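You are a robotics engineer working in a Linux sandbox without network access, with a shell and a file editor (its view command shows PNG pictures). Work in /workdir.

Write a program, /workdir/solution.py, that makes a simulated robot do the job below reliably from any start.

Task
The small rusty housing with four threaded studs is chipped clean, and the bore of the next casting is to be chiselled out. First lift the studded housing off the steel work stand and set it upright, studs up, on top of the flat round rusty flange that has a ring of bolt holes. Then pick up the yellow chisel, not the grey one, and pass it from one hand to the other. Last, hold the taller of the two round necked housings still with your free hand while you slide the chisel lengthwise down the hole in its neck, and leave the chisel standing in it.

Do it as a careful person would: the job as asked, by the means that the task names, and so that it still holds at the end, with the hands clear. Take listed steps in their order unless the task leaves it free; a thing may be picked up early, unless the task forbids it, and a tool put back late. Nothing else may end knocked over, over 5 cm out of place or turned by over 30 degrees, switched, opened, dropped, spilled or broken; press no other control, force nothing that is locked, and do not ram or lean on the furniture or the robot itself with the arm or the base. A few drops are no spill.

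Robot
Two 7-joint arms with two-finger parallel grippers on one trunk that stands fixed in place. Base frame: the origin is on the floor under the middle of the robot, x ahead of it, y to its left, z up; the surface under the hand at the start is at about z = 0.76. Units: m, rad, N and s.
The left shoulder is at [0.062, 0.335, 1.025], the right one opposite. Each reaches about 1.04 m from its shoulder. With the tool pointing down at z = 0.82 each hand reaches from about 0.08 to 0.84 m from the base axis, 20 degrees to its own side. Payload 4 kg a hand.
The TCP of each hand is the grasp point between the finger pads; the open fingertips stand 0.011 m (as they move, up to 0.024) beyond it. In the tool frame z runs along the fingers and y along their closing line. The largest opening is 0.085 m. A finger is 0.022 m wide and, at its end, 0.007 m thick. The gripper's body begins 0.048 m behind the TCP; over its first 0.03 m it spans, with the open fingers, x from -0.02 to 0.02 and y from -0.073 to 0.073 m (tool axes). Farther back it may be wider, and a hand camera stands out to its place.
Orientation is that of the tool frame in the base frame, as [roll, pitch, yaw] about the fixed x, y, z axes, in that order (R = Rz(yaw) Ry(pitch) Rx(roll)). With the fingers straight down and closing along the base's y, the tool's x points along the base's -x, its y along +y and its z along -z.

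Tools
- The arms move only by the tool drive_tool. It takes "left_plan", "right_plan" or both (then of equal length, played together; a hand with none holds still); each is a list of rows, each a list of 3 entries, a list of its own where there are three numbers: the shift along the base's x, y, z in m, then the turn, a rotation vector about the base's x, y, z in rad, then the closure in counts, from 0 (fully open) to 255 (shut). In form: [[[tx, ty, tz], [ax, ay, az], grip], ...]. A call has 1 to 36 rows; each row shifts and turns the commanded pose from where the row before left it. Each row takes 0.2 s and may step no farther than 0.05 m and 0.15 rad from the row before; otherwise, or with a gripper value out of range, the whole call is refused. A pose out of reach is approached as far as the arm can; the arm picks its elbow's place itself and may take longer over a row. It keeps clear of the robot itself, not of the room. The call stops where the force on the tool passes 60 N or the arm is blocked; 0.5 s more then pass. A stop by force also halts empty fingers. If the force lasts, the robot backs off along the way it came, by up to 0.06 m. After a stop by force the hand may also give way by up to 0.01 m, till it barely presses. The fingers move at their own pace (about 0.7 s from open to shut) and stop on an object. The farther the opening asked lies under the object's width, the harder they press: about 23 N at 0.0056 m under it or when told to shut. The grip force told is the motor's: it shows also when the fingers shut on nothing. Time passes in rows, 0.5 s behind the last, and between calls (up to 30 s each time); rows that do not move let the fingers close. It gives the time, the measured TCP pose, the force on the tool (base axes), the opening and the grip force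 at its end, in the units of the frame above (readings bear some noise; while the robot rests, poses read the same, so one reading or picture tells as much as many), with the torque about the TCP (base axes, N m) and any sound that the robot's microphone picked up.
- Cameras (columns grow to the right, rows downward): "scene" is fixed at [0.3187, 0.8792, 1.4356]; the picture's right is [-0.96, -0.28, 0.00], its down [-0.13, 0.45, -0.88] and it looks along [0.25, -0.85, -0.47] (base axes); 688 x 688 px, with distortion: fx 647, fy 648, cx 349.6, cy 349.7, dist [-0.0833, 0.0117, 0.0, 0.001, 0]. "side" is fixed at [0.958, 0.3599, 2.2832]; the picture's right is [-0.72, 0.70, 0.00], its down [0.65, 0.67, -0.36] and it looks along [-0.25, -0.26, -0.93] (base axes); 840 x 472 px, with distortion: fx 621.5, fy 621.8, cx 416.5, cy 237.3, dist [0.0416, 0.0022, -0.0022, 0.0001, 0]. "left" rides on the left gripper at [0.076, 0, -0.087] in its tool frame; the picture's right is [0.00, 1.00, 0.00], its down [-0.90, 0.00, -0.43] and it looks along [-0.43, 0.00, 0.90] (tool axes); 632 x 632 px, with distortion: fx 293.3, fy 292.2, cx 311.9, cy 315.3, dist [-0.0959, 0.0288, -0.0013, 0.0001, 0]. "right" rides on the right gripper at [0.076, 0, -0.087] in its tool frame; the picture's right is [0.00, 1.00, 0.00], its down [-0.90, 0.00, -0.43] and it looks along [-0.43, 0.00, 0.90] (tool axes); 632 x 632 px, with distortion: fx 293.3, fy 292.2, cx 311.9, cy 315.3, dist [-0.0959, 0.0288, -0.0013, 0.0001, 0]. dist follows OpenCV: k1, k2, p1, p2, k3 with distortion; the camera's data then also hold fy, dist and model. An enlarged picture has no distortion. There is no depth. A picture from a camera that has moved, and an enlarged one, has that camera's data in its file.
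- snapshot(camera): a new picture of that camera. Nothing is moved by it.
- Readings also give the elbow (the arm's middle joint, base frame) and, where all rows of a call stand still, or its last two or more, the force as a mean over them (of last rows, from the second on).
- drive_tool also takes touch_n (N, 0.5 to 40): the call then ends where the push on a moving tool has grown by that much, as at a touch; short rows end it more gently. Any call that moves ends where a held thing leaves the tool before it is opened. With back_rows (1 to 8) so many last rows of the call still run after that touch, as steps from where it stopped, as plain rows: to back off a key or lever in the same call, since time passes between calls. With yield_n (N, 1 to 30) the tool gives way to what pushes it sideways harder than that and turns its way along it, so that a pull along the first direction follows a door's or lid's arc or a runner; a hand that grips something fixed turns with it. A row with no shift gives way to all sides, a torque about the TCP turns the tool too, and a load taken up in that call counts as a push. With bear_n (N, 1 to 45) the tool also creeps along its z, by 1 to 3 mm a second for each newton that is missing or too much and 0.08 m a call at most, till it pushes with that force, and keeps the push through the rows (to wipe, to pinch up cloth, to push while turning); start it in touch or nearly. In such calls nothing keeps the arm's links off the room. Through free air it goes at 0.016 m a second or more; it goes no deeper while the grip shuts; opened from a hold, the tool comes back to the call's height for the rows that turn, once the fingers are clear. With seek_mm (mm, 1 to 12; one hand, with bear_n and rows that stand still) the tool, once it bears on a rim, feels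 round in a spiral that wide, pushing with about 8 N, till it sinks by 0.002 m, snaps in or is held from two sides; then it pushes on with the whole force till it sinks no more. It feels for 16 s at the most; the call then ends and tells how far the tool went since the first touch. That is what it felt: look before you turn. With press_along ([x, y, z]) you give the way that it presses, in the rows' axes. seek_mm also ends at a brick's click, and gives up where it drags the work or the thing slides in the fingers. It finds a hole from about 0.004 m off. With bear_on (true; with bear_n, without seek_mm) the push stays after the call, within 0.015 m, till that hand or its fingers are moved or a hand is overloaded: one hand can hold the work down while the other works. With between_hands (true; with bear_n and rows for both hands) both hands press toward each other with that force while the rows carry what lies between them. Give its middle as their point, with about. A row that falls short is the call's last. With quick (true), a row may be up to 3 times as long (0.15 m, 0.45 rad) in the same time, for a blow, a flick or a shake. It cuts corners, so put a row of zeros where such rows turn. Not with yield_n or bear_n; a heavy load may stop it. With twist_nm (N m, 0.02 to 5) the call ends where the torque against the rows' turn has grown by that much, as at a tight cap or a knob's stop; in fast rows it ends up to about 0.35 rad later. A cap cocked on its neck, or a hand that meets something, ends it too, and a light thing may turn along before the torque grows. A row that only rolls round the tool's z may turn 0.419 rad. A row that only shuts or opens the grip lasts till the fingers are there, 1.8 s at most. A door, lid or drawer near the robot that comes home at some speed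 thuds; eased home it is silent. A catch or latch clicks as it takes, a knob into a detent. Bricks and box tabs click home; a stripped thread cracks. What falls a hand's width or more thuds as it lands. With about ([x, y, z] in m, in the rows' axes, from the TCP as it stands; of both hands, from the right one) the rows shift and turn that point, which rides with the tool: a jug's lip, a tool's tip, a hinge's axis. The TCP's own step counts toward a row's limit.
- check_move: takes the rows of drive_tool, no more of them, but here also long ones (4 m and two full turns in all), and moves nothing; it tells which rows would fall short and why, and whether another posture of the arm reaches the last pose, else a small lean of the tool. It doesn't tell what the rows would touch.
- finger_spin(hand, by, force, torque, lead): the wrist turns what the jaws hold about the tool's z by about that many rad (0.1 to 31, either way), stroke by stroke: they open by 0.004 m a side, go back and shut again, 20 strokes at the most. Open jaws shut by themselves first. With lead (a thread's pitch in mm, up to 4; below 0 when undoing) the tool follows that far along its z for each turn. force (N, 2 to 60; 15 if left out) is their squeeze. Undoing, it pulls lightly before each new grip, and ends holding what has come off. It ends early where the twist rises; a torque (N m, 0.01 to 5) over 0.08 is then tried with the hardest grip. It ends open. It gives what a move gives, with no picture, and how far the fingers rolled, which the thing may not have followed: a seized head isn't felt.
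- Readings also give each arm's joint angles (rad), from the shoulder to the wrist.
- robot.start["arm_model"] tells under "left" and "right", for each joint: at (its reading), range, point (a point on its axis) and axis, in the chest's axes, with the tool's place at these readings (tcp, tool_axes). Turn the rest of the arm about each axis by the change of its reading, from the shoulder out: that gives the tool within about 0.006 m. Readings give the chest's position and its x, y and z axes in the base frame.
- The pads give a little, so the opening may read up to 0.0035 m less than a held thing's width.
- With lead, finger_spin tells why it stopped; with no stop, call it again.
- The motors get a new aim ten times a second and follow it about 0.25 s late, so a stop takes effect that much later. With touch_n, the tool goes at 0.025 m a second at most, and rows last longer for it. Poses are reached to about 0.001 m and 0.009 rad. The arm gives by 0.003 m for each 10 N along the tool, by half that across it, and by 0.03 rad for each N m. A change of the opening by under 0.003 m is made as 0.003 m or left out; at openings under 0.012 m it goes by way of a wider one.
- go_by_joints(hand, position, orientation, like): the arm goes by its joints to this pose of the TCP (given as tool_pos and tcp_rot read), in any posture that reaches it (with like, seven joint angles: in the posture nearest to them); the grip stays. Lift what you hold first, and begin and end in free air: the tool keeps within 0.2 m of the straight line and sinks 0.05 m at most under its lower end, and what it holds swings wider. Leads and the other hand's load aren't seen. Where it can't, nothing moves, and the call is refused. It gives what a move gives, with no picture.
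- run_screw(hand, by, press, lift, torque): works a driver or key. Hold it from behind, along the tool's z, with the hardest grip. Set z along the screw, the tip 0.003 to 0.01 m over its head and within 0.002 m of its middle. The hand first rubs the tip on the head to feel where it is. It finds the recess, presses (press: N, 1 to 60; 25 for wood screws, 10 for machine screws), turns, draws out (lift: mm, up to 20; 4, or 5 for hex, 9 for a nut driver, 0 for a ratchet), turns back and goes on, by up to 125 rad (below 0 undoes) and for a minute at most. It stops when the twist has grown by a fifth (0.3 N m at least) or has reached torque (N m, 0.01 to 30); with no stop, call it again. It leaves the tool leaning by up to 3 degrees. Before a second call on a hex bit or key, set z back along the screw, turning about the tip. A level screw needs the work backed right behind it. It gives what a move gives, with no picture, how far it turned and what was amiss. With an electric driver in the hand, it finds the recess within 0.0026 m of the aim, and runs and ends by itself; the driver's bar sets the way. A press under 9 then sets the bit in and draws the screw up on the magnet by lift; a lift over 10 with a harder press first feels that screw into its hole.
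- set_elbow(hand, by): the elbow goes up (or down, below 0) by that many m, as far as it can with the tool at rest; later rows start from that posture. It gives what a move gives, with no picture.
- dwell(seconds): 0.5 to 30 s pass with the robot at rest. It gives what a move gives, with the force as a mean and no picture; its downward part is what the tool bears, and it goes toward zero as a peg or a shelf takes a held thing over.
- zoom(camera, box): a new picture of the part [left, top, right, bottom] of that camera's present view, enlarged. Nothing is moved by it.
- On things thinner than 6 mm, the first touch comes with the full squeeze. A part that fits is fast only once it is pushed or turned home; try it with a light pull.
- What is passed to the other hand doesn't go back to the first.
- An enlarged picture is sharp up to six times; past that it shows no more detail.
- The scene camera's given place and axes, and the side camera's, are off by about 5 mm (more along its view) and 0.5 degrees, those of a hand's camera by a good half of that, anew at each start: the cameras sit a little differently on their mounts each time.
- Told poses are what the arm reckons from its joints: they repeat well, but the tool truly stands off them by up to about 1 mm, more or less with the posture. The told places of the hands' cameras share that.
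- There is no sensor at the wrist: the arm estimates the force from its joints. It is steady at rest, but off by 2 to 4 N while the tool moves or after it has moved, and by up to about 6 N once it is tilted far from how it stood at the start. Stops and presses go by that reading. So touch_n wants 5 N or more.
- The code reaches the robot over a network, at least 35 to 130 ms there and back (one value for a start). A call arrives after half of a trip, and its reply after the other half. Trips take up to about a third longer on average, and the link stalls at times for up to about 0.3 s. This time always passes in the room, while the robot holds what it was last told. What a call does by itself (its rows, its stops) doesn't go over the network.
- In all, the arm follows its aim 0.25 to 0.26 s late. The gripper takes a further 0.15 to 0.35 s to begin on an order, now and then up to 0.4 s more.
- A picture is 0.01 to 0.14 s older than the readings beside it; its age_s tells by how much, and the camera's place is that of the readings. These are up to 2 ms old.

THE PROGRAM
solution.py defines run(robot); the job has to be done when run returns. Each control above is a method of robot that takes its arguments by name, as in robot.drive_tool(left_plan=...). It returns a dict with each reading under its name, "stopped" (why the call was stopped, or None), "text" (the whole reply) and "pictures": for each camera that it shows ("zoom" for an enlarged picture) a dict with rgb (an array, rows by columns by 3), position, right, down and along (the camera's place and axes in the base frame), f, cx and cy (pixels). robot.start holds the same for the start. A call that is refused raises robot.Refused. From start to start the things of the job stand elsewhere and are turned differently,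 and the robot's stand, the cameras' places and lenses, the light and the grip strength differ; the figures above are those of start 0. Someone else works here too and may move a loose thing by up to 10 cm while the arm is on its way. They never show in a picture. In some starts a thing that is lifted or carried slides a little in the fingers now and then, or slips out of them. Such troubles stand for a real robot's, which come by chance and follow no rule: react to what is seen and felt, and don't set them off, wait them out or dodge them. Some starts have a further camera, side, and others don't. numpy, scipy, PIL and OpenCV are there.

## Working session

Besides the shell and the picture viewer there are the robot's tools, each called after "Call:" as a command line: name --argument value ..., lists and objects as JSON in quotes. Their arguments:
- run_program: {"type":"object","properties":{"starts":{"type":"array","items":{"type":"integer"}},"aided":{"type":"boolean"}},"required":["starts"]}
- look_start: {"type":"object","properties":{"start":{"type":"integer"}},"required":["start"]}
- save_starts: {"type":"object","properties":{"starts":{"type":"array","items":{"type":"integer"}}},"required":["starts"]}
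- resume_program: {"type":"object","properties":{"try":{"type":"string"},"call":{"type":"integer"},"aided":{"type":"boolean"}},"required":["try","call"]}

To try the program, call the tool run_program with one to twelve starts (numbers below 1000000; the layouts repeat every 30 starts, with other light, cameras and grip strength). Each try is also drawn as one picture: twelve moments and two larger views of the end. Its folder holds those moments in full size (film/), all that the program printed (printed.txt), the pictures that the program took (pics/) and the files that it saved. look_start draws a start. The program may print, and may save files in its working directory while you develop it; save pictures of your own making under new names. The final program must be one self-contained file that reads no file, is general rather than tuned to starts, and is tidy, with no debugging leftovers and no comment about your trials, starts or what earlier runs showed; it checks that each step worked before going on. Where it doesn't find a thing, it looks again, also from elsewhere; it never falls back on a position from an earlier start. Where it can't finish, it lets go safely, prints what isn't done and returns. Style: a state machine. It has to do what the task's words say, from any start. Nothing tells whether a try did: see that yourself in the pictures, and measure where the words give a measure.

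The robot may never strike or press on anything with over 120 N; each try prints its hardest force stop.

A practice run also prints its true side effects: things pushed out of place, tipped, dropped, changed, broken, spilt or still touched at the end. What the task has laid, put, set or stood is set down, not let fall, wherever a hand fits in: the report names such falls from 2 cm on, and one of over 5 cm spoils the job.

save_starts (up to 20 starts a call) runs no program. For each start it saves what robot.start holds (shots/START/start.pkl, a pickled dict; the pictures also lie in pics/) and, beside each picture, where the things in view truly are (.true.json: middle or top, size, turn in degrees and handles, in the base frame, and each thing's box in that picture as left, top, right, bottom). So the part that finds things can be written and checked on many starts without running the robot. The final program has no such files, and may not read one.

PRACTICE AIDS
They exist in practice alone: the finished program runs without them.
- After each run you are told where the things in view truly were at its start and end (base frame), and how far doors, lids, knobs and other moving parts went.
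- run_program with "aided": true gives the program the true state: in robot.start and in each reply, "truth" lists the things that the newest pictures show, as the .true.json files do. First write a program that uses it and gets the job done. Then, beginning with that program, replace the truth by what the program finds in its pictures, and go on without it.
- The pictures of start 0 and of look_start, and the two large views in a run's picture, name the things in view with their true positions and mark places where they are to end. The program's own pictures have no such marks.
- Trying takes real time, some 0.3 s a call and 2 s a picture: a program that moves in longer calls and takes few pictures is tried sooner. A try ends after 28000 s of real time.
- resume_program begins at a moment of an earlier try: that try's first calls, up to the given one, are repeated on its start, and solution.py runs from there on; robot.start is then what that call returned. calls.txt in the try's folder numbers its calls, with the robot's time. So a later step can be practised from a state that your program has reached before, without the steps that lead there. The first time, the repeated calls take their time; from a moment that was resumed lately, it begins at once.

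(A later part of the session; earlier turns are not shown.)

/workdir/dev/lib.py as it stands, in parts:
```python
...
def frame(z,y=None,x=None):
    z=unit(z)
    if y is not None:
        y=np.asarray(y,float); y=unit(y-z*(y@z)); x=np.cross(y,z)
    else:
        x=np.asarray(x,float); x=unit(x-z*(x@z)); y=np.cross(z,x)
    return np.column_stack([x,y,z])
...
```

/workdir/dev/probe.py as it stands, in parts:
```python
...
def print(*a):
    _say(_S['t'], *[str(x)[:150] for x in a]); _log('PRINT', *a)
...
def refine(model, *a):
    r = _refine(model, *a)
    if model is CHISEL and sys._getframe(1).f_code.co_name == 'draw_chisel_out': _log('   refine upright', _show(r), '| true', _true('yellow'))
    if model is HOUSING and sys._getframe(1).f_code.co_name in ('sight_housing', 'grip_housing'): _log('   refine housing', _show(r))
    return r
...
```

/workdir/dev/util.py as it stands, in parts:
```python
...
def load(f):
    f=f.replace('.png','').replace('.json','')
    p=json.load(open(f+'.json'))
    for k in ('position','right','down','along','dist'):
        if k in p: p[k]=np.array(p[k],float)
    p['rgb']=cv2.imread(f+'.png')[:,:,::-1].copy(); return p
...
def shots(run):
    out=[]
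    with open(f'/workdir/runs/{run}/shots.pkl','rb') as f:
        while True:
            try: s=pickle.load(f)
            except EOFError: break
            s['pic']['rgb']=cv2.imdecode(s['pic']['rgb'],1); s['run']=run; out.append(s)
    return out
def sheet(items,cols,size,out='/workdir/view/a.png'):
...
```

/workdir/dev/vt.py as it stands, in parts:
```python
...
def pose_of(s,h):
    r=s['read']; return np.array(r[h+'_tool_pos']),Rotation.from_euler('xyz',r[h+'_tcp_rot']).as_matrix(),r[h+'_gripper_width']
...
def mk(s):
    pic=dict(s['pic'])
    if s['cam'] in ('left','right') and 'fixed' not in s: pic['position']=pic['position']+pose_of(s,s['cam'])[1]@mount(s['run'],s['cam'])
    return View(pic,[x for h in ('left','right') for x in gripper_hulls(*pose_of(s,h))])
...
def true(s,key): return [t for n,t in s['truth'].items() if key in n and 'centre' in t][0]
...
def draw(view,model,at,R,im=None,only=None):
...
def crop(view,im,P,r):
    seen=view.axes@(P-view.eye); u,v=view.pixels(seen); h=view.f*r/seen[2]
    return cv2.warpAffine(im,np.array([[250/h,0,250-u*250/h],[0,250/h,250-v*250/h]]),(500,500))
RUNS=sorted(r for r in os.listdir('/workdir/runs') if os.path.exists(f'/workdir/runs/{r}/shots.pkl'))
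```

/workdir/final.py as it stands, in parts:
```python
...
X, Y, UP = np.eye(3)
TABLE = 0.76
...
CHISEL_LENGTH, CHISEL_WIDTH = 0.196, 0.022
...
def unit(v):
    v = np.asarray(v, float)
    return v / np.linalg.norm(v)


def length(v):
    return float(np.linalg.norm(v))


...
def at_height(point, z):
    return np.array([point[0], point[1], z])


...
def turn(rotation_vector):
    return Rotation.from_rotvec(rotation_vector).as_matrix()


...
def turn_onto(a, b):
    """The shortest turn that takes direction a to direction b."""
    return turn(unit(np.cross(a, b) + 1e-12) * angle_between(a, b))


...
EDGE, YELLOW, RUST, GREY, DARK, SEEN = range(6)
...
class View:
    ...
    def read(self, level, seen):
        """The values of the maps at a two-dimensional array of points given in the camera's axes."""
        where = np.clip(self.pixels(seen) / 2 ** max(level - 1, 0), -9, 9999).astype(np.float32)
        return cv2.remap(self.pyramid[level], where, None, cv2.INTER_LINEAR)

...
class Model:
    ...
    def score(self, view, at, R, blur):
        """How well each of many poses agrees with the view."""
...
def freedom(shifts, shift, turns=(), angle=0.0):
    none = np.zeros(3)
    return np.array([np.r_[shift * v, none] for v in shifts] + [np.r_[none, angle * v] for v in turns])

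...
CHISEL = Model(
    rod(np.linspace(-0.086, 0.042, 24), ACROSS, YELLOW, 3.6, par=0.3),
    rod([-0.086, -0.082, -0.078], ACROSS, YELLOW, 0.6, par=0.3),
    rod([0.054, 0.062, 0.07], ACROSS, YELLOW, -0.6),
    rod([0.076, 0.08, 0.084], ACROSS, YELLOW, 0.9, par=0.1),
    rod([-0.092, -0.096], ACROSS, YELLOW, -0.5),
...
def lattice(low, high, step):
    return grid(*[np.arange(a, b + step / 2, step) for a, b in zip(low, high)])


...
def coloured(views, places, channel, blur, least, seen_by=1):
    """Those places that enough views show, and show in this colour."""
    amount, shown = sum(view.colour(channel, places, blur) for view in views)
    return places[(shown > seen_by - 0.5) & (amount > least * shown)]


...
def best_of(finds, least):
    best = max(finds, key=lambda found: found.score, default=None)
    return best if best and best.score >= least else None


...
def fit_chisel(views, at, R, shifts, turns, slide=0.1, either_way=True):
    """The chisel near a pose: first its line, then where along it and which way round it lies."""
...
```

```bash
cd /workdir && cat > /tmp/s1.py <<'E'
exec(open('/workdir/dev/vt.py').read())
import re
np.set_printoptions(precision=3,suppress=True,linewidth=200)
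items=[]
for run in [r for r in RUNS if r.startswith('021')]:
    S={s['call']:s for s in shots(run)}
    L=open(f'/workdir/runs/{run}/log.txt').read().split('\n'); n=0
    for i,l in enumerate(L):
        if 'sight_chisel' in l:
            calls=[]; j=i-1
            while 'snapshot' in L[j] or 'find_mouths' in L[j]:
                if 'snapshot' in L[j]: calls.insert(0,int(L[j].split()[0][1:]))
                j-=1
            if 'False' in l:
                n+=1
                if n>2: continue
            A=[np.array([float(x) for x in m.split(',')]) for m in re.findall(r'array\(\[([^\]]*)\]\)',l)]
            V=[mk(S[c]) for c in calls]; s=S[calls[0]]
            h='left' if 0.016<s['read']['left_gripper_width']<0.03 else 'right'
            p,R,_=pose_of(s,h); at=A[0]; frame=turn_onto(UP,unit(A[1]))
            whole=len(calls)==2
            grip = at + frame[:, 2] * ((p - at) @ frame[:, 2])
            fits = [fit_chisel(V, grip + lean @ (at - grip), lean @ frame, (R[:, 0], R[:, 2]), (R[:, 1],), slide=0.1 if whole else 0.05, either_way=whole) for lean in turn(np.outer([-0.3, 0.0, 0.3], R[:, 1]))]
            b=best_of(fits,-9)
            T=true(s,'yellow')
            print(run,calls,h,l.split()[2],'score %.2f'%b.score,[round(float(CHISEL.score(v,b.at[None],b.R[None],0.001)[0]),2) for v in V],'err',((b.at-T['centre'])*1000).round(0),b.R[:,2].round(2),'tilt',T['tilt'])
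            if 'False' in l and n==1:
                for v in V: items.append((run,crop(v,draw(v,CHISEL,b.at,b.R),b.at,0.11)))
sheet(items,4,400)
E
python3 /tmp/s1.py
```

```text
021_start1 [73, 74] right True score 2.17 [1.86, 2.48] err [-2. -2.  1.] [-0.02 -0.02 -1.  ] tilt 90
021_start1 [85] left True score 2.74 [2.74] err [ -0.  -1. -45.] [ 0.01 -0.01 -1.  ] tilt 90
021_start1 [122, 123] left False score 0.58 [1.08, 0.07] err [  2.   2. -21.] [ 0.1   0.09 -0.99] tilt 98
021_start1 [126, 127] left False score 0.79 [1.47, 0.12] err [  4.   1. -25.] [ 0.1   0.09 -0.99] tilt 98
021_start12 [59, 60] right True score 2.19 [1.65, 2.74] err [-2. -1. -1.] [-0.02 -0.02 -1.  ] tilt 90
021_start12 [98, 99] left True score 0.38 [0.69, 0.08] err [ 30.  26. -45.] [ 0.69  0.64 -0.33] tilt 90
021_start12 [104] left True score 3.04 [3.04] err [-1.  1. -2.] [ 0.01 -0.01 -1.  ] tilt 90
021_start16 [59, 60] right True score 1.80 [1.5, 2.09] err [-0. -0. -1.] [-0.01  0.   -1.  ] tilt 90
021_start16 [119, 120] left True score 1.90 [1.77, 2.03] err [ 1. -1. -1.] [-0.   -0.01 -1.  ] tilt 90
021_start16 [125] left True score 2.90 [2.9] err [ 0.  1. -2.] [-0.01  0.02 -1.  ] tilt 90
021_start2 [59, 60] right True score 2.05 [1.31, 2.78] err [-1. -0.  1.] [-0.   -0.01 -1.  ] tilt 91
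021_start2 [121, 122] left True score 2.06 [1.84, 2.29] err [ 0. -1. -5.] [ 0.01 -0.01 -1.  ] tilt 89
021_start2 [127] left True score 2.97 [2.97] err [ 0. -0.  1.] [ 0.01  0.   -1.  ] tilt 90
021_start3 [60, 61] right True score 1.70 [1.24, 2.16] err [4. 1. 2.] [ 0.01  0.   -1.  ] tilt 90
021_start3 [72] left True score 2.48 [2.48] err [  1.  -2. -51.] [ 0.01 -0.01 -1.  ] tilt 90
021_start3 [129, 130] left False score 0.54 [1.6, -0.52] err [ 3. -2. -5.] [ 0.   -0.05 -1.  ] tilt 87
021_start3 [133, 134] left False score 0.47 [1.5, -0.56] err [ 4. -3. -7.] [-0.01 -0.04 -1.  ] tilt 87
021_start4 [59, 60] right True score 2.06 [1.71, 2.4] err [3. 2. 1.] [ 0.01  0.01 -1.  ] tilt 90
021_start4 [71] left True score 2.66 [2.66] err [  1.  -2. -44.] [-0.   -0.01 -1.  ] tilt 90
021_start4 [112, 113] left False score 0.61 [1.08, 0.14] err [  4.  -2. -23.] [ 0.11  0.04 -0.99] tilt 96
021_start4 [116, 117] left False score 0.79 [1.38, 0.19] err [  4.  -2. -22.] [ 0.11  0.04 -0.99] tilt 96
021_start5 [59, 60] right True score 1.86 [1.38, 2.34] err [-1. -1. -0.] [-0.01 -0.01 -1.  ] tilt 90
021_start5 [71] left True score 1.51 [1.51] err [12. 20. -6.] [ 0.43  0.9  -0.04] tilt 90
021_start9 [60, 61] right True score 1.90 [1.34, 2.46] err [-0. -0.  1.] [-0.03 -0.03 -1.  ] tilt 90
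021_start9 [72] left True score 2.72 [2.72] err [ -0.  -1. -43.] [ 0.01 -0.01 -1.  ] tilt 90
021_start9 [169, 170] left False score 0.85 [1.1, 0.6] err [  6.  -3. -27.] [ 0.19  0.03 -0.98] tilt 102
021_start9 [173, 174] left False score 1.00 [1.36, 0.64] err [  6.  -3. -28.] [ 0.19  0.03 -0.98] tilt 102
021_start9 [197, 198] left True score 0.99 [1.31, 0.67] err [  6.  -3. -28.] [ 0.18  0.03 -0.98] tilt 102
021_start9 [203] left True score 2.76 [2.76] err [  1.  -3. -42.] [ 0.04 -0.04 -1.  ] tilt 91
```

```bash
cd /workdir && ./lg 021_start2 INJECT 75; grep "refine upright" runs/021_*/log.txt | cut -c1-170
```

```text
INJECT
#71 170.5 drive[12] left [0.646,0.3,1.086] F[0.5,0.1,-0.6] w0.0  
PRINT hold_casting: the chisel slipped out of the left hand
== recover
#72 171.9 drive[1] left [0.646,0.3,1.086] F[0.4,0.1,-0.6] w0.0248  
#73 173.5 drive[5] left [0.586,0.364,1.136] F[0.3,0.3,0.6] w0.0248  
#74 174.8 drive[1] right [0.488,0.018,0.948] F[-1.3,1.5,2.8] w0.0852  
#75 176.4 drive[4] right [0.548,-0.0,0.947] F[-0.6,0.0,2.9] w0.0852  
#76 177.8 drive[4] right [0.556,0.003,1.1] F[0.1,-0.7,2.1] w0.0852  
== find_chisel
#77 185.4 go_by right [0.438,-0.368,1.168] F[-0.5,1.0,1.1] w0.0852  
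#78 187.2 drive[1] left [0.587,0.363,1.136] F[0.8,0.8,-0.2] w0.0852  
#79 194.3 go_by left [0.551,0.204,1.129] F[-0.2,-0.4,-0.2] w0.0852  
#81 199.3 go_by left [0.562,0.406,1.129] F[-0.9,-0.5,-0.8] w0.0852  
   find_flat_chisel -> [0.704 0.191 0.771] z[-0.71  0.7  -0.  ] s2.89 | true [0.7,0.195,0.771] y134.0 t180 
   find_propped_chisel -> [0.702 0.193 0.777] z[-0.71  0.7   0.02] s2.99 | true [0.7,0.195,0.771] y134.0 t180 
   find_loose_chisel -> [0.704 0.191 0.771] z[-0.71  0.7  -0.  ] s2.89 | true [0.7,0.195,0.771] y134.0 t180 
#83 209.1 go_by left [0.724,0.281,1.135] F[-0.1,-0.2,0.3] w0.0852  
#85 212.6 go_by left [0.592,0.115,1.129] F[0.1,0.0,-0.4] w0.0852  
   find_flat_chisel -> [0.702 0.193 0.771] z[-0.71  0.7   0.  ] s3.47 | true [0.7,0.195,0.771] y134.0 t180 
   find_propped_chisel -> [0.702 0.194 0.775] z[-0.71  0.71 -0.01] s3.62 | true [0.7,0.195,0.771] y134.0 t180 
   find_loose_chisel -> [0.702 0.193 0.771] z[-0.71  0.7   0.  ] s3.47 | true [0.7,0.195,0.771] y134.0 t180 
== grip_chisel
#87 232.1 go_by left [0.68,0.215,1.1] F[-0.8,-1.5,-0.3] w0.0852  
#88 233.4 drive[1] left [0.68,0.215,1.1] F[-0.9,-1.6,-0.3] w0.0439  
#89 235.4 drive[6] left [0.683,0.212,0.874] F[-0.2,-0.7,-1.4] w0.0439  
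   refind_chisel -> [0.708 0.187 0.771] z[-0.7   0.71 -0.  ] s3.52 | true [0.7,0.195,0.771] y134.0 t180 
#91 237.2 drive[3] left [0.698,0.197,0.827] F[-1.8,-0.7,0.1] w0.0439  
#92 239.5 drive[9] touch left [0.704,0.19,0.787] F[-0.2,-0.1,0.1] w0.0439  
   refind_chisel -> [0.718 0.177 0.771] z[-0.68  0.73  0.  ] s2.65 | true [0.7,0.195,0.771] y134.0 t180 
   chisel_still_there -> True | true [0.7,0.195,0.771] y134.0 t180 
#94 241.9 drive[1] left [0.704,0.19,0.787] F[0.7,-0.4,0.3] w0.022  
#95 244.4 drive[8] left [0.732,0.218,0.887] F[-1.0,-0.4,-5.4] w0.022  
#96 245.2 drive[1] left [0.731,0.218,0.917] F[-0.5,-0.1,-7.2] w0.022  
== move_chisel_clear
#97 246.8 drive[5] left [0.702,0.22,1.103] F[0.3,-0.1,-5.9] w0.022  
#98 249.1 drive[8] left [0.5,0.088,1.1] F[-0.4,0.0,-4.4] w0.022  
#99 251.1 drive[7] left [0.503,0.089,0.92] F[-0.2,-0.5,-3.7] w0.022  
#100 259.3 go_by left [0.502,0.088,0.919] F[-0.8,0.1,-5.4] w0.022  
#101 261.1 drive[6] left [0.534,0.057,0.828] F[-0.4,-0.4,-2.8] w0.022  
#102 265.0 drive[16] touch left [0.533,0.056,0.789] F[-0.6,-0.4,-2.0] w0.022  TOUCH16
#103 266.2 drive[1] left [0.533,0.056,0.789] F[-1.0,0.3,0.3] w0.0436  
#104 267.4 drive[3] left [0.544,0.045,0.847] F[0.7,-0.8,0.0] w0.0436  
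== grip_chisel
#105 269.5 drive[7] left [0.502,0.072,1.099] F[0.7,-0.6,0.5] w0.0436  
#106 278.9 go_by left [0.476,0.113,1.099] F[-0.4,0.2,1.2] w0.0436  
#107 279.7 drive[1] left [0.476,0.113,1.099] F[-0.4,0.2,1.1] w0.0436  
#108 281.4 drive[6] left [0.479,0.111,0.875] F[-1.3,0.2,1.3] w0.0436  
   refind_chisel -> [0.541 0.048 0.771] z[ 0.7  -0.72  0.  ] s3.55 | true [0.538,0.051,0.771] y-45.0 t180 
#110 283.1 drive[3] left [0.499,0.091,0.827] F[-1.4,0.0,2.2] w0.0436  
#111 285.5 drive[9] touch left [0.505,0.084,0.788] F[-0.7,-0.2,1.0] w0.0436  
   refind_chisel -> [0.542 0.047 0.771] z[ 0.7  -0.71 -0.  ] s2.72 | true [0.538,0.051,0.771] y-45.0 t180 
   chisel_still_there -> True | true [0.538,0.051,0.771] y-45.0 t180 
#113 287.5 drive[1] left [0.506,0.084,0.788] F[-1.4,-0.5,3.7] w0.022  
#114 288.6 drive[2] left [0.505,0.085,0.808] F[-1.0,0.1,-4.7] w0.022  
#115 289.8 drive[3] left [0.505,0.084,0.92] F[0.3,-0.2,-4.2] w0.022  
== raise_chisel
#116 290.6 drive[1] left [0.502,0.088,0.92] F[-0.3,-0.7,-5.2] w0.022  
#117 299.9 go_by left [0.502,0.088,0.92] F[-0.1,0.0,-5.2] w0.022  
#118 303.8 drive[15] left [0.516,0.071,0.998] F[0.2,1.7,-5.2] w0.022  
== inspect_chisel
#119 304.6 drive[1] right [0.438,-0.368,1.168] F[-1.3,-1.5,1.3] w0.0852  
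#120 310.0 go_by right [0.43,-0.007,1.067] F[1.3,-0.6,2.1] w0.0852  
   sight_chisel -> True held [(([0.53 ,0.058,0.946]),([ 0.01,-0.01,-1.  ]),'in tool',([-0.045, 0.   , 0.032]),([-0.96,-0.  , 0.26]))] | true [0.53,0.059,0.952] y-63.0 t89
== hold_casting
#123 312.4 drive[3] left [0.517,0.072,1.073] F[0.8,-0.5,-5.2] w0.022  
#124 315.4 drive[12] left [0.671,0.393,1.072] F[0.5,-0.3,-5.7] w0.022  
#125 316.2 drive[1] right [0.43,-0.006,1.066] F[1.8,-1.3,3.2] w0.0852  
#126 318.6 drive[9] right [0.641,0.259,1.009] F[-2.2,-0.4,3.1] w0.0852  
   find_mouths -> [0.745 0.314 0.878] z[0. 0. 1.] s2.69 | true [0.744,0.314,0.819] y-65.0 t0 
   sight_chisel -> True held [(([0.683,0.38 ,1.021]),([ 0.01,-0.  ,-1.  ]),'in tool',([-0.045,-0.   , 0.031]),([-0.96,-0.  , 0.27]))] | true [0.683,0.38,1.026] y-87.0 t90
#128 321.1 drive[7] right [0.704,0.276,0.906] F[-2.1,-1.2,3.5] w0.0852  
#129 322.4 drive[3] right [0.708,0.279,0.858] F[-0.3,-1.9,1.8] w0.0852  
   find_mouths -> [0.744 0.314 0.879] z[0. 0. 1.] s2.60 | true [0.744,0.314,0.819] y-65.0 t0 
#131 325.2 drive[10] touch right [0.741,0.311,0.856] F[-0.7,-2.3,3.8] w0.0852  
runs/021_start1/log.txt:   refine upright [0.747 0.352 0.858] z[ 0.2  -0.01 -0.98] s2.55 | true [0.74, 0.358, 0.857] y50.0 t97
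runs/021_start3/log.txt:   refine upright [0.759 0.314 0.858] z[ 0.1  -0.16 -0.98] s2.60 | true [0.748, 0.317, 0.857] y-137.0 t84
runs/021_start4/log.txt:   refine upright [0.749 0.301 0.858] z[ 0.21 -0.06 -0.98] s2.41 | true [0.738, 0.307, 0.858] y43.0 t94
runs/021_start9/log.txt:   refine upright [0.793 0.306 0.858] z[ 0.26 -0.04 -0.96] s2.24 | true [0.787, 0.31, 0.856] y27.0 t101
```

```bash
cd /workdir && ./lg 021_start16 INJECT 70
```

```text
INJECT
#71 183.3 drive[12] left [0.657,0.326,1.084] F[-0.4,0.4,1.1] w0.0  
PRINT hold_casting: the chisel slipped out of the left hand
== recover
#72 184.4 drive[1] left [0.657,0.326,1.084] F[-0.4,0.4,1.0] w0.0248  
#73 186.2 drive[6] left [0.599,0.39,1.134] F[1.0,0.9,-0.4] w0.0248  
#74 187.3 drive[1] right [0.488,0.018,0.948] F[2.6,1.1,-1.0] w0.0851  
#75 188.6 drive[4] right [0.548,-0.001,0.948] F[1.0,0.5,-0.5] w0.0851  
#76 190.0 drive[4] right [0.556,0.002,1.099] F[2.2,1.0,-1.0] w0.0851  
== find_chisel
#77 197.4 go_by right [0.437,-0.369,1.167] F[1.1,0.8,0.0] w0.0851  
#78 198.7 drive[1] left [0.599,0.39,1.134] F[1.0,0.7,0.1] w0.0851  
#79 206.0 go_by left [0.567,0.225,1.129] F[2.5,1.6,0.5] w0.0851  
#81 210.8 go_by left [0.568,0.428,1.129] F[1.2,1.0,1.2] w0.0851  
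   find_flat_chisel -> [0.685 0.226 0.771] z[-0.25  0.97  0.  ] s3.25 | true [0.685,0.234,0.772] y105.0 t90 
   find_propped_chisel -> [0.684 0.227 0.778] z[-0.26  0.96  0.07] s3.36 | true [0.685,0.234,0.772] y105.0 t90 
   find_loose_chisel -> [0.685 0.226 0.771] z[-0.25  0.97  0.  ] s3.25 | true [0.685,0.234,0.772] y105.0 t90 
#83 220.2 go_by left [0.705,0.265,1.134] F[0.2,-1.3,1.2] w0.0851  
#85 223.9 go_by left [0.544,0.201,1.126] F[1.4,0.3,-1.0] w0.0851  
   find_flat_chisel -> [0.684 0.23  0.771] z[-0.25  0.97  0.  ] s3.31 | true [0.685,0.234,0.772] y105.0 t90 
   find_propped_chisel -> [0.684 0.228 0.776] z[-0.27  0.95  0.13] s3.31 | true [0.685,0.234,0.772] y105.0 t90 
   find_loose_chisel -> [0.684 0.23  0.771] z[-0.25  0.97  0.  ] s3.31 | true [0.685,0.234,0.772] y105.0 t90 
== grip_chisel
#87 242.3 go_by left [0.629,0.226,1.1] F[-0.4,-1.3,-0.3] w0.0851  
#88 244.1 drive[1] left [0.629,0.226,1.1] F[-0.4,-1.3,-0.4] w0.0435  
#89 246.0 drive[6] left [0.687,0.217,0.876] F[2.6,0.8,-1.9] w0.0435  
   refind_chisel -> [0.686 0.224 0.771] z[-0.26  0.97 -0.  ] s3.47 | true [0.685,0.234,0.772] y105.0 t90 
#91 247.7 drive[3] left [0.69,0.209,0.826] F[-0.8,0.0,-2.4] w0.0435  
#92 250.1 drive[9] touch left [0.69,0.209,0.785] F[0.2,-0.7,0.5] w0.0435  
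   refind_chisel -> [0.688 0.218 0.771] z[-0.27  0.96 -0.  ] s2.77 | true [0.685,0.234,0.772] y105.0 t90 
   chisel_still_there -> True | true [0.685,0.234,0.772] y105.0 t90 
#94 252.5 drive[1] left [0.691,0.21,0.786] F[3.6,-1.2,0.3] w0.0216  
#95 256.0 drive[14] left [0.548,0.068,0.805] F[2.1,1.4,-7.1] w0.0216  
#96 257.1 drive[3] left [0.548,0.069,0.92] F[1.3,-0.3,-5.5] w0.0216  
== move_chisel_clear
#97 258.1 drive[2] left [0.501,0.088,0.92] F[-0.3,0.0,-5.6] w0.0216  
#98 266.3 go_by left [0.502,0.088,0.92] F[0.7,0.0,-5.3] w0.0216  
#99 267.8 drive[5] left [0.519,0.07,0.826] F[1.4,0.4,-6.6] w0.0216  
#100 271.8 drive[16] touch left [0.52,0.071,0.786] F[2.2,-1.1,-3.0] w0.0216  TOUCH16
#101 272.9 drive[1] left [0.52,0.071,0.786] F[2.0,-0.9,0.2] w0.044  
#102 274.0 drive[3] left [0.519,0.071,0.846] F[0.0,0.9,-1.4] w0.0435  
== grip_chisel
#103 276.4 drive[7] left [0.518,0.071,1.1] F[-0.7,0.4,-2.0] w0.0435  
#104 285.8 go_by left [0.477,0.113,1.099] F[0.9,-1.2,-1.3] w0.0435  
#105 286.6 drive[1] left [0.477,0.113,1.1] F[1.0,-1.3,-1.1] w0.0435  
#106 288.5 drive[6] left [0.478,0.112,0.875] F[2.1,0.9,-1.6] w0.044  
   refind_chisel -> [0.542 0.048 0.771] z[ 0.71 -0.7  -0.  ] s3.28 | true [0.537,0.054,0.772] y-45.0 t90 
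#108 290.1 drive[3] left [0.5,0.09,0.827] F[0.0,0.7,-0.2] w0.044  
#109 292.2 drive[8] touch left [0.506,0.084,0.788] F[1.4,-0.4,0.6] w0.0435  
   refind_chisel -> [0.544 0.048 0.771] z[ 0.71 -0.7  -0.  ] s2.13 | true [0.537,0.054,0.772] y-45.0 t90 
   chisel_still_there -> True | true [0.537,0.054,0.772] y-45.0 t90 
#111 294.4 drive[1] left [0.506,0.084,0.788] F[1.9,-0.4,0.8] w0.0216  
#112 295.5 drive[2] left [0.506,0.085,0.807] F[0.8,1.4,-4.9] w0.0216  
#113 296.8 drive[3] left [0.506,0.084,0.921] F[0.8,-0.9,-5.4] w0.0216  
== raise_chisel
#114 297.6 drive[1] left [0.501,0.088,0.921] F[1.5,-1.8,-6.1] w0.0216  
#115 306.9 go_by left [0.502,0.088,0.921] F[1.4,-0.9,-4.4] w0.0216  
#116 310.5 drive[15] left [0.517,0.072,0.998] F[-0.3,1.4,-5.3] w0.0216  
== inspect_chisel
#117 311.3 drive[1] right [0.437,-0.368,1.167] F[1.5,0.2,1.0] w0.0851  
#118 316.6 go_by right [0.43,-0.006,1.067] F[2.5,0.1,-0.3] w0.0851  
   sight_chisel -> True held [(([0.528,0.06 ,0.952]),([-0.  ,-0.01,-1.  ]),'in tool',([-0.04 , 0.   , 0.028]),([-0.96,-0.  , 0.27]))] | true [0.527,0.061,0.954] y144.0 t90
== hold_casting
#121 318.7 drive[3] left [0.517,0.072,1.065] F[-0.1,2.0,-5.0] w0.0216  
#122 321.7 drive[12] left [0.67,0.39,1.064] F[0.8,2.3,-3.9] w0.0216  
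#123 322.4 drive[1] right [0.43,-0.006,1.067] F[2.3,0.3,-0.4] w0.0851  
#124 325.5 drive[9] right [0.64,0.257,1.007] F[1.8,0.1,-0.5] w0.0851  
   find_mouths -> [0.745 0.315 0.876] z[0. 0. 1.] s2.73 | true [0.744,0.314,0.819] y-65.0 t0 
   sight_chisel -> True held [(([0.68 ,0.38 ,1.019]),([-0.01, 0.02,-1.  ]),'in tool',([-0.04 , 0.   , 0.026]),([-0.97,-0.  , 0.25]))] | true [0.68,0.379,1.02] y126.0 t90
#126 328.6 drive[7] right [0.703,0.277,0.905] F[2.8,0.3,-0.3] w0.0851  
```

```bash
cd /workdir && Q=1 ./lg 021_start4 "== give_up" 30; ./lg 021_start9 INJECT 110 | cut -c1-170
```

```text
== give_up
#154 341.0 go_by right [0.438,-0.368,1.167] F[-2.4,0.0,0.9] w0.0851 q[-0.3,-0.2,0.0,1.8,-0.3,1.1,0.4]  
#155 342.1 drive[1] left [0.702,0.315,1.1] F[-0.4,-1.7,-8.4] w0.0217 q[-0.5,0.5,-0.2,1.7,-1.5,1.0,2.2]  
#156 344.7 drive[10] left [0.522,0.084,1.1] F[0.5,-1.4,-3.8] w0.0217 q[-0.3,0.3,-0.3,2.0,-1.5,1.0,2.4]  
#157 345.5 drive[1] left [0.502,0.088,1.1] F[0.2,-2.4,-5.0] w0.0217 q[-0.4,0.3,-0.3,2.1,-1.5,1.0,2.4]  
#158 353.6 go_by left [0.502,0.088,1.1] F[1.5,-2.0,-3.7] w0.0217 q[0.5,0.5,-0.0,1.1,-0.0,1.6,0.3]  
#159 357.2 drive[16] left [0.568,0.022,0.848] F[-0.1,-1.4,-3.9] w0.0217 q[0.6,1.4,0.0,0.2,0.1,2.1,0.2] OUT-OF-REACH 
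#160 358.5 dwell right [0.437,-0.368,1.167] F[-1.4,1.2,2.1] w0.0851 q[-0.3,-0.2,0.0,1.8,-0.3,1.1,0.4]  
#161 360.7 drive[28] touch left [0.568,0.022,0.83] F[1.3,-0.7,-2.7] w0.0217 q[0.6,1.4,0.1,0.1,0.0,2.1,0.2] OUT-OF-REACH 
#162 361.9 drive[1] left [0.567,0.023,0.831] F[1.1,0.2,1.2] w0.0441 q[0.6,1.4,0.1,0.2,0.1,2.0,0.2]  
#163 362.8 drive[4] left [0.567,0.022,0.834] F[0.8,0.0,0.9] w0.0441 q[0.6,1.4,0.1,0.1,0.1,2.1,0.2] OUT-OF-REACH 
#164 364.1 dwell right [0.437,-0.368,1.167] F[-1.6,1.2,2.0] w0.0851 q[-0.3,-0.2,0.0,1.8,-0.3,1.1,0.4]  
#165 365.3 drive[1] left [0.567,0.022,0.834] F[0.9,0.0,0.7] w0.0693 q[0.6,1.4,0.1,0.1,0.1,2.1,0.2]  
#166 367.2 drive[6] left [0.516,0.046,0.923] F[-0.4,-0.2,0.2] w0.0693 q[0.6,1.0,0.1,0.7,0.0,1.9,0.2]  
#167 368.8 drive[5] left [0.476,0.074,1.046] F[1.8,-0.6,1.4] w0.0693 q[0.6,0.8,0.1,0.7,0.0,2.1,0.2] OUT-OF-REACH 
#168 370.0 dwell right [0.437,-0.368,1.167] F[-2.1,0.0,2.3] w0.0851 q[-0.3,-0.2,0.0,1.8,-0.3,1.1,0.4]  
#169 370.8 drive[2] left [0.475,0.075,1.053] F[-1.4,-0.9,0.8] w0.0693 q[0.6,0.8,0.1,0.7,0.0,2.1,0.2] OUT-OF-REACH 
#170 372.0 dwell right [0.437,-0.368,1.167] F[-3.2,0.2,1.9] w0.0851 q[-0.3,-0.2,0.1,1.8,-0.3,1.1,0.4]  
#171 376.7 go_by left [0.455,0.462,1.166] F[0.5,-1.1,-1.6] w0.0693 q[-0.5,-0.2,0.1,1.8,-0.5,1.0,0.6]  
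PRINT Not done: stand the chisel in the tall housing's bore.
INJECT
#85 193.3 drive[22] touch left [0.793,0.31,1.028] F[0.0,2.6,1.3] w0.0  
PRINT insert_chisel: the chisel slipped out of the left hand
== recover
#86 194.7 drive[1] left [0.793,0.31,1.028] F[0.0,2.6,1.1] w0.0248  
#87 196.2 drive[5] left [0.736,0.375,1.079] F[1.4,1.6,2.1] w0.0248  
#88 197.0 drive[1] left [0.736,0.375,1.1] F[0.1,2.0,1.6] w0.0248  
#89 199.1 drive[1] right [0.79,0.31,0.859] F[1.3,0.7,0.1] w0.0853  
#90 200.7 drive[5] right [0.717,0.245,0.883] F[1.5,2.2,-0.2] w0.0853  
#91 202.4 drive[6] right [0.717,0.246,1.1] F[1.1,1.4,-0.5] w0.0853  
== find_chisel
#92 207.1 go_by right [0.437,-0.368,1.168] F[-0.5,1.2,-0.2] w0.0853  
#93 208.7 drive[1] left [0.736,0.375,1.1] F[0.1,3.0,1.9] w0.0853  
#94 216.2 go_by left [0.701,0.212,1.129] F[-0.7,-1.2,-0.6] w0.0853  
#96 220.0 go_by left [0.707,0.414,1.129] F[-0.7,0.4,-0.1] w0.0853  
   find_flat_chisel -> None | true [0.788,0.308,0.857] y37.0 t97 
   find_propped_chisel -> None | true [0.788,0.308,0.857] y37.0 t97 
   find_loose_chisel -> None | true [0.788,0.308,0.857] y37.0 t97 
#98 226.3 go_by left [0.454,0.462,1.166] F[0.7,0.4,-1.1] w0.0853  
#99 229.4 go_by left [0.621,0.167,1.215] F[-0.9,1.5,-1.7] w0.0853  
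#101 231.8 go_by left [0.489,0.266,1.216] F[-0.1,-1.0,0.6] w0.0853  
#103 234.9 go_by left [0.455,0.462,1.166] F[-0.2,-1.6,-1.6] w0.0853  
#105 237.4 go_by right [0.673,-0.159,1.214] F[0.3,2.2,-0.5] w0.0853  
#107 239.1 go_by right [0.541,-0.194,1.217] F[-1.3,1.1,-0.9] w0.0853  
#109 241.7 go_by right [0.438,-0.368,1.167] F[0.3,1.2,0.3] w0.0853  
   find_flat_chisel -> None | true [0.788,0.308,0.857] y37.0 t97 
   find_propped_chisel -> [0.782 0.307 0.907] z[-0.31 -0.08  0.95] s2.51 | true [0.788,0.308,0.857] y37.0 t97 
   find_loose_chisel -> [0.782 0.307 0.907] z[-0.31 -0.08  0.95] s2.51 | true [0.788,0.308,0.857] y37.0 t97 
== find_chisel
#111 248.4 drive[1] left [0.455,0.462,1.166] F[-1.3,-0.2,0.4] w0.0853  
#112 253.1 go_by left [0.633,0.238,1.156] F[0.1,1.2,-0.9] w0.0853  
#114 257.8 go_by left [0.639,0.447,1.16] F[-0.8,0.4,-0.4] w0.0853  
   find_flat_chisel -> None | true [0.788,0.308,0.857] y37.0 t97 
   find_propped_chisel -> [0.779 0.31  0.907] z[-0.35  0.02  0.94] s2.03 | true [0.788,0.308,0.857] y37.0 t97 
   find_loose_chisel -> [0.779 0.31  0.907] z[-0.35  0.02  0.94] s2.03 | true [0.788,0.308,0.857] y37.0 t97 
#116 263.7 go_by left [0.739,0.413,1.136] F[0.0,1.6,-0.2] w0.0853  
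#118 267.7 go_by left [0.743,0.207,1.139] F[-0.3,-1.2,-2.9] w0.0853  
   find_flat_chisel -> None | true [0.788,0.308,0.857] y37.0 t97 
   find_propped_chisel -> [0.819 0.264 0.823] z[ 0.39 -0.7  -0.6 ] s1.76 | true [0.788,0.308,0.857] y37.0 t97 
   find_loose_chisel -> [0.819 0.264 0.823] z[ 0.39 -0.7  -0.6 ] s1.76 | true [0.788,0.308,0.857] y37.0 t97 
== grip_chisel
#120 281.8 go_by left [0.701,0.286,1.101] F[1.3,2.6,0.1] w0.0853  
#121 283.1 drive[1] left [0.701,0.286,1.1] F[1.3,2.4,0.6] w0.0443  
#122 284.6 drive[5] left [0.781,0.28,0.903] F[-2.2,-1.6,8.8] w0.0473  
#123 285.8 dwell right [0.438,-0.368,1.168] F[1.8,2.2,-0.9] w0.0853  
   refind_chisel -> [0.839 0.23  0.823] z[ 0.69 -0.41 -0.6 ] s2.21 | true [0.787,0.31,0.856] y27.0 t101 
== grip_chisel
#125 288.0 drive[5] left [0.704,0.285,1.099] F[1.3,-1.7,1.6] w0.0443  
#126 290.5 go_by left [0.698,0.254,1.1] F[1.0,0.5,0.4] w0.0443  
#127 291.3 drive[1] left [0.698,0.254,1.1] F[0.9,0.5,0.6] w0.0443  
#128 293.0 drive[5] left [0.778,0.241,0.932] F[0.0,1.0,-0.4] w0.0443  
   refind_chisel -> [0.848 0.32  0.821] z[-0.79 -0.15  0.6 ] s2.36 | true [0.787,0.31,0.856] y27.0 t101 
== grip_chisel
== find_chisel
#130 295.2 drive[5] left [0.699,0.253,1.101] F[0.4,-0.4,1.3] w0.0443  
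#131 296.6 drive[1] left [0.699,0.253,1.1] F[0.8,0.3,0.4] w0.0853  
#132 303.7 go_by left [0.78,0.183,1.104] F[-1.2,-2.0,-1.2] w0.0853  
#134 307.2 go_by left [0.784,0.382,1.098] F[-1.3,1.1,-0.4] w0.0853  
   find_flat_chisel -> None | true [0.787,0.31,0.856] y27.0 t101 
   find_propped_chisel -> None | true [0.787,0.31,0.856] y27.0 t101 
   find_loose_chisel -> None | true [0.787,0.31,0.856] y27.0 t101 
#136 315.4 go_by left [0.454,0.462,1.166] F[1.0,-0.5,-1.6] w0.0853  
#137 318.7 go_by left [0.646,0.127,1.186] F[-1.3,0.7,-1.8] w0.0853  
#139 320.6 go_by left [0.513,0.227,1.188] F[0.3,-0.6,-0.5] w0.0853  
#141 323.5 go_by left [0.479,0.424,1.135] F[-0.9,-1.4,-1.0] w0.0853  
#143 326.7 go_by right [0.699,-0.201,1.186] F[-0.9,1.0,0.0] w0.0853  
#145 328.4 go_by right [0.565,-0.235,1.187] F[1.1,3.6,-1.4] w0.0853  
#147 331.7 go_by right [0.461,-0.399,1.14] F[0.1,2.9,0.0] w0.0853  
   find_flat_chisel -> None | true [0.787,0.31,0.856] y27.0 t101 
   find_propped_chisel -> [0.779 0.307 0.918] z[-0.24 -0.12  0.96] s2.14 | true [0.787,0.31,0.856] y27.0 t101 
   find_loose_chisel -> [0.779 0.307 0.918] z[-0.24 -0.12  0.96] s2.14 | true [0.787,0.31,0.856] y27.0 t101 
== find_chisel
#149 340.2 drive[1] left [0.48,0.423,1.135] F[0.6,1.1,-1.1] w0.0853  
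#150 343.0 go_by left [0.686,0.209,1.129] F[-2.0,-0.2,-1.0] w0.0853  
#152 346.9 go_by left [0.692,0.412,1.129] F[0.6,-1.5,-0.6] w0.0853  
   find_flat_chisel -> None | true [0.787,0.31,0.856] y27.0 t101 
   find_propped_chisel -> [0.78  0.295 0.914] z[-0.17 -0.21  0.96] s1.72 | true [0.787,0.31,0.856] y27.0 t101 
   find_loose_chisel -> [0.78  0.295 0.914] z[-0.17 -0.21  0.96] s1.72 | true [0.787,0.31,0.856] y27.0 t101 
#154 352.6 go_by left [0.671,0.363,1.129] F[-0.1,1.3,-1.5] w0.0853  
#156 356.6 go_by left [0.747,0.245,1.131] F[-0.8,-0.3,-0.3] w0.0853  
   find_flat_chisel -> None | true [0.787,0.31,0.856] y27.0 t101 
   find_propped_chisel -> [0.784 0.309 0.893] z[-0.17  0.01  0.98] s2.27 | true [0.787,0.31,0.856] y27.0 t101 
   find_loose_chisel -> [0.784 0.309 0.893] z[-0.17  0.01  0.98] s2.27 | true [0.787,0.31,0.856] y27.0 t101 
== draw_chisel_out
#158 371.5 go_by left [0.681,0.341,1.1] F[-0.1,1.0,-0.2] w0.0853  
#160 373.4 drive[6] left [0.716,0.376,0.978] F[-0.6,1.4,1.9] w0.0853  
   refine upright [0.793 0.306 0.858] z[ 0.26 -0.04 -0.96] s2.24 | true [0.787,0.31,0.856] y27.0 t101
#162 374.9 drive[1] left [0.716,0.376,0.978] F[-0.9,1.1,1.3] w0.05  
#163 376.1 drive[3] left [0.739,0.34,0.935] F[-1.8,1.7,0.5] w0.05  
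#164 378.6 drive[10] touch left [0.775,0.308,0.92] F[-0.8,2.8,1.8] w0.05  
#165 380.7 drive[1] left [0.775,0.308,0.92] F[0.2,1.8,0.9] w0.0232  
#166 383.4 drive[10] left [0.736,0.315,1.066] F[-0.4,1.3,-4.8] w0.0232  
== inspect_chisel
#167 384.2 drive[1] right [0.461,-0.399,1.14] F[0.6,1.0,0.3] w0.0853  
#168 388.1 go_by right [0.654,0.247,1.122] F[2.8,0.6,-0.1] w0.0853  
   sight_chisel -> False held [(([0.753,0.312,1.004]),([ 0.26,-0.04,-0.96]),'in tool',([-0.056, 0.   , 0.032]),([-0.87,-0.  , 0.5 ]))] | true [0.754,0.314,1.003] y1.0 t10
== inspect_chisel
#171 389.9 drive[1] right [0.654,0.246,1.122] F[2.8,0.8,-0.4] w0.0853  
#172 393.0 go_by right [0.685,0.219,1.104] F[0.4,0.2,-1.0] w0.0853  
   sight_chisel -> False held [(([0.753,0.312,1.004]),([ 0.26,-0.04,-0.96]),'in tool',([-0.056, 0.   , 0.032]),([-0.87,-0.  , 0.5 ]))] | true [0.754,0.314,1.003] y1.0 t10
== inspect_chisel
#175 394.8 drive[1] right [0.684,0.219,1.104] F[0.4,0.4,-1.1] w0.0853  
#176 396.7 go_by right [0.676,0.234,1.114] F[0.8,0.1,0.2] w0.0853  
   sight_chisel -> False held [(([0.753,0.312,1.004]),([ 0.26,-0.04,-0.96]),'in tool',([-0.056, 0.   , 0.032]),([-0.87,-0.  , 0.5 ]))] | true [0.754,0.314,1.003] y1.0 t10
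== inspect_chisel
#179 398.4 drive[1] right [0.675,0.234,1.113] F[0.9,0.1,0.3] w0.0853  
#180 400.4 go_by right [0.654,0.247,1.123] F[2.3,0.9,1.2] w0.0853  
   sight_chisel -> False held [(([0.753,0.312,1.004]),([ 0.26,-0.04,-0.96]),'in tool',([-0.056, 0.   , 0.032]),([-0.87,-0.  , 0.5 ]))] | true [0.754,0.314,1.003] y1.0 t10
== inspect_chisel
#183 402.2 drive[1] right [0.654,0.246,1.123] F[2.3,0.9,1.2] w0.0853  
```

```bash
cd /workdir && cat > /tmp/s2.py <<'E'
exec(open('/workdir/dev/vt.py').read())
np.set_printoptions(precision=3,suppress=True,linewidth=200)
items=[]
for run in [r for r in RUNS if r[:3]>='015']:
    S=shots(run); F=[s for s in S if s['tag']=='find_chisel']
    # first pair of every visit
    pairs=[]
    for a,b in zip(F,F[1:]):
        if b['call']-a['call']==2 and not any(s['call'] in (a['call']-2,) for s in F): pairs.append((a,b))
    for a,b in pairs:
        V=[mk(a),mk(b)]; T=true(b,'yellow')
        out=[]
        for key,top in (('tall bearing',0.878),('short',0.828)):
            try: M=at_height(true(b,key)['centre'],top)
            except IndexError: continue
            places = M + lattice([-0.024, -0.024, 0.02], [0.024, 0.024, 0.06], 0.008)
            n=len(coloured(V,places,YELLOW,0.003,0.6,2))
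            f=refine(CHISEL,V,at_height(M,TABLE+CHISEL_LENGTH/2),turn(X*np.pi),freedom((X,Y),0.005,(X,Y),0.08),(0.004,0.002,0.001))
            out.append(f"{n:3d} s{f.score:5.2f} d{length((f.at-M)[:2])*1000:3.0f}")
        inb=T['centre'][2]>0.84
        print(run,a['call'],'IN ' if inb else '   ',T['centre'],out)
E
python3 /tmp/s2.py; python3 - <<'E'
import json,glob
d=json.load(open(sorted(glob.glob('/workdir/shots/0/pics/*.true.json'))[0])); T=d if isinstance(d,list) else d.get('things',d)
print([t['name'] for t in T])
E
```

```text
015_start15 62     [0.436, 0.047, 0.771] ['  0 s 0.00 d345', '  0 s 0.00 d450']
015_start22 57     [0.409, -0.181, 0.771] ['  0 s-0.51 d 23', '  0 s-0.50 d 23']
015_start27 57     [0.424, -0.222, 0.771] ['  0 s 0.16 d331', '  0 s 0.00 d257']
017_start1 61     [0.514, -0.341, 0.771] ['  0 s 0.00 d  1', '  0 s 0.00 d  1']
017_start7 59     [0.41, -0.112, 0.771] ['  0 s 0.06 d212', '  0 s-0.54 d  9']
018_start5 61     [0.455, -0.104, 0.771] ['  0 s 0.14 d339', '  0 s-0.87 d 15']
018_start7 61     [0.459, -0.13, 0.771] ['  0 s 0.00 d220', '  0 s-0.54 d 18']
019_start12 61     [0.552, 0.077, 0.771] ['  0 s-0.84 d 84', '  0 s-0.88 d 18']
019_start5 70     [0.58, -0.107, 0.771] ['  0 s 0.14 d333', '  0 s-0.88 d 16']
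020_start1 81     [0.54, 0.152, 0.771] ['  0 s-0.13 d 18', '  0 s-0.68 d  9']
020_start2 80     [0.73, 0.169, 0.771] ['  0 s-0.24 d 16', '  0 s-0.74 d  7']
020_start2 144 IN  [0.742, 0.313, 0.858] ['  2 s 1.30 d  3', '  0 s-0.74 d  3']
020_start2 149 IN  [0.742, 0.313, 0.858] [' 19 s 1.87 d  6', '  0 s 0.08 d  8']
020_start2 162 IN  [0.742, 0.313, 0.858] ['  3 s 0.97 d  5', '  0 s-0.55 d 12']
020_start2 167 IN  [0.742, 0.313, 0.858] [' 25 s 2.48 d  9', '  0 s 0.21 d  6']
020_start2 180 IN  [0.742, 0.313, 0.858] ['  4 s 0.94 d  4', '  0 s-0.64 d 14']
020_start2 185 IN  [0.742, 0.313, 0.858] [' 22 s 2.42 d  9', '  0 s 0.06 d  1']
020_start2 198 IN  [0.742, 0.313, 0.858] ['  2 s 1.32 d  4', '  0 s-0.47 d  5']
020_start2 217 IN  [0.742, 0.313, 0.858] ['  3 s 0.89 d  6', '  0 s-0.48 d 13']
020_start2 222 IN  [0.742, 0.313, 0.858] [' 23 s 2.54 d  8', '  0 s 0.27 d  5']
020_start2 235 IN  [0.742, 0.313, 0.858] ['  4 s 1.04 d  1', '  0 s-0.46 d 10']
020_start2 240 IN  [0.742, 0.313, 0.858] [' 23 s 2.56 d 10', '  0 s 0.28 d  2']
020_start2 253 IN  [0.742, 0.313, 0.858] ['  2 s 1.30 d  3', '  0 s-0.71 d 12']
020_start2 258 IN  [0.742, 0.313, 0.858] [' 17 s 1.82 d  6', '  0 s 0.12 d  9']
020_start2 271 IN  [0.742, 0.313, 0.858] ['  1 s 0.95 d  5', '  0 s-0.60 d 11']
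020_start2 276 IN  [0.742, 0.313, 0.858] [' 21 s 2.59 d  9', '  0 s 0.34 d  7']
020_start2 289 IN  [0.742, 0.313, 0.858] ['  5 s 0.93 d  3', '  0 s-0.62 d 12']
020_start2 294 IN  [0.742, 0.313, 0.858] [' 23 s 2.37 d  9', '  0 s 0.05 d  4']
020_start2 307 IN  [0.742, 0.313, 0.858] ['  2 s 1.36 d  4', '  0 s-0.79 d  4']
020_start2 312 IN  [0.742, 0.313, 0.858] [' 19 s 1.95 d  6', '  0 s 0.06 d  8']
020_start2 325 IN  [0.742, 0.313, 0.858] ['  3 s 0.94 d  5', '  0 s-0.46 d 12']
020_start2 330 IN  [0.742, 0.313, 0.858] [' 27 s 2.53 d  9', '  0 s 0.33 d  5']
020_start3 56     [0.391, -0.347, 0.771] ['  0 s 0.00 d 44', '  0 s 0.00 d 10']
020_start3 95     [0.656, 0.339, 0.809] ['  0 s-0.45 d 13', '  2 s 0.02 d  9']
020_start3 104     [0.656, 0.339, 0.809] ['  0 s-0.79 d 18', '  0 s-0.80 d 11']
020_start4 56     [0.567, -0.172, 0.771] ['  0 s 0.00 d349', '  0 s 0.00 d299']
020_start4 111     [0.696, 0.539, 0.771] ['  0 s-0.34 d 19', '  0 s-0.59 d  8']
020_start9 65     [0.611, 0.117, 0.771] ['  0 s-0.55 d321', '  0 s-0.97 d 17']
021_start1 55     [0.411, -0.401, 0.771] ['  0 s 0.00 d  1', '  0 s 0.00 d  1']
021_start1 104 IN  [0.74, 0.358, 0.857] [' 33 s 1.76 d  5', '  0 s-0.37 d  6']
021_start12 80     [0.559, 0.223, 0.771] ['  0 s-0.41 d 19', '  0 s-0.69 d  7']
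021_start16 80     [0.685, 0.234, 0.772] ['  0 s-0.61 d 13', '  0 s-0.93 d  9']
021_start2 80     [0.7, 0.195, 0.771] ['  0 s-0.16 d 16', '  0 s-0.73 d  8']
021_start3 92 IN  [0.748, 0.317, 0.857] [' 22 s 1.67 d  9', '  0 s-0.56 d 12']
021_start3 97 IN  [0.748, 0.317, 0.857] [' 58 s 2.58 d 19', '  0 s 0.00 d  5']
021_start3 110 IN  [0.748, 0.317, 0.857] [' 26 s 1.72 d 11', '  0 s-0.79 d 16']
021_start4 94 IN  [0.738, 0.307, 0.858] [' 24 s 1.82 d  1', '  0 s-0.54 d  5']
021_start9 95 IN  [0.788, 0.308, 0.857] [' 19 s 1.60 d  2', '  0 s-0.63 d  9']
021_start9 100 IN  [0.788, 0.308, 0.857] [' 28 s 1.98 d  3', '  0 s 0.11 d 11']
021_start9 113 IN  [0.788, 0.308, 0.857] [' 28 s 1.68 d  5', '  0 s-0.69 d  6']
021_start9 133 IN  [0.787, 0.31, 0.856] [' 35 s 1.90 d  4', '  0 s-0.80 d 16']
021_start9 138 IN  [0.787, 0.31, 0.856] [' 23 s 2.59 d 15', '  0 s 0.11 d 11']
021_start9 151 IN  [0.787, 0.31, 0.856] [' 16 s 0.87 d  0', '  0 s-0.53 d 11']
['studded suction housing', 'adapter flange', 'yellow cold chisel', 'tall bearing housing', 'tall housing bush']
```

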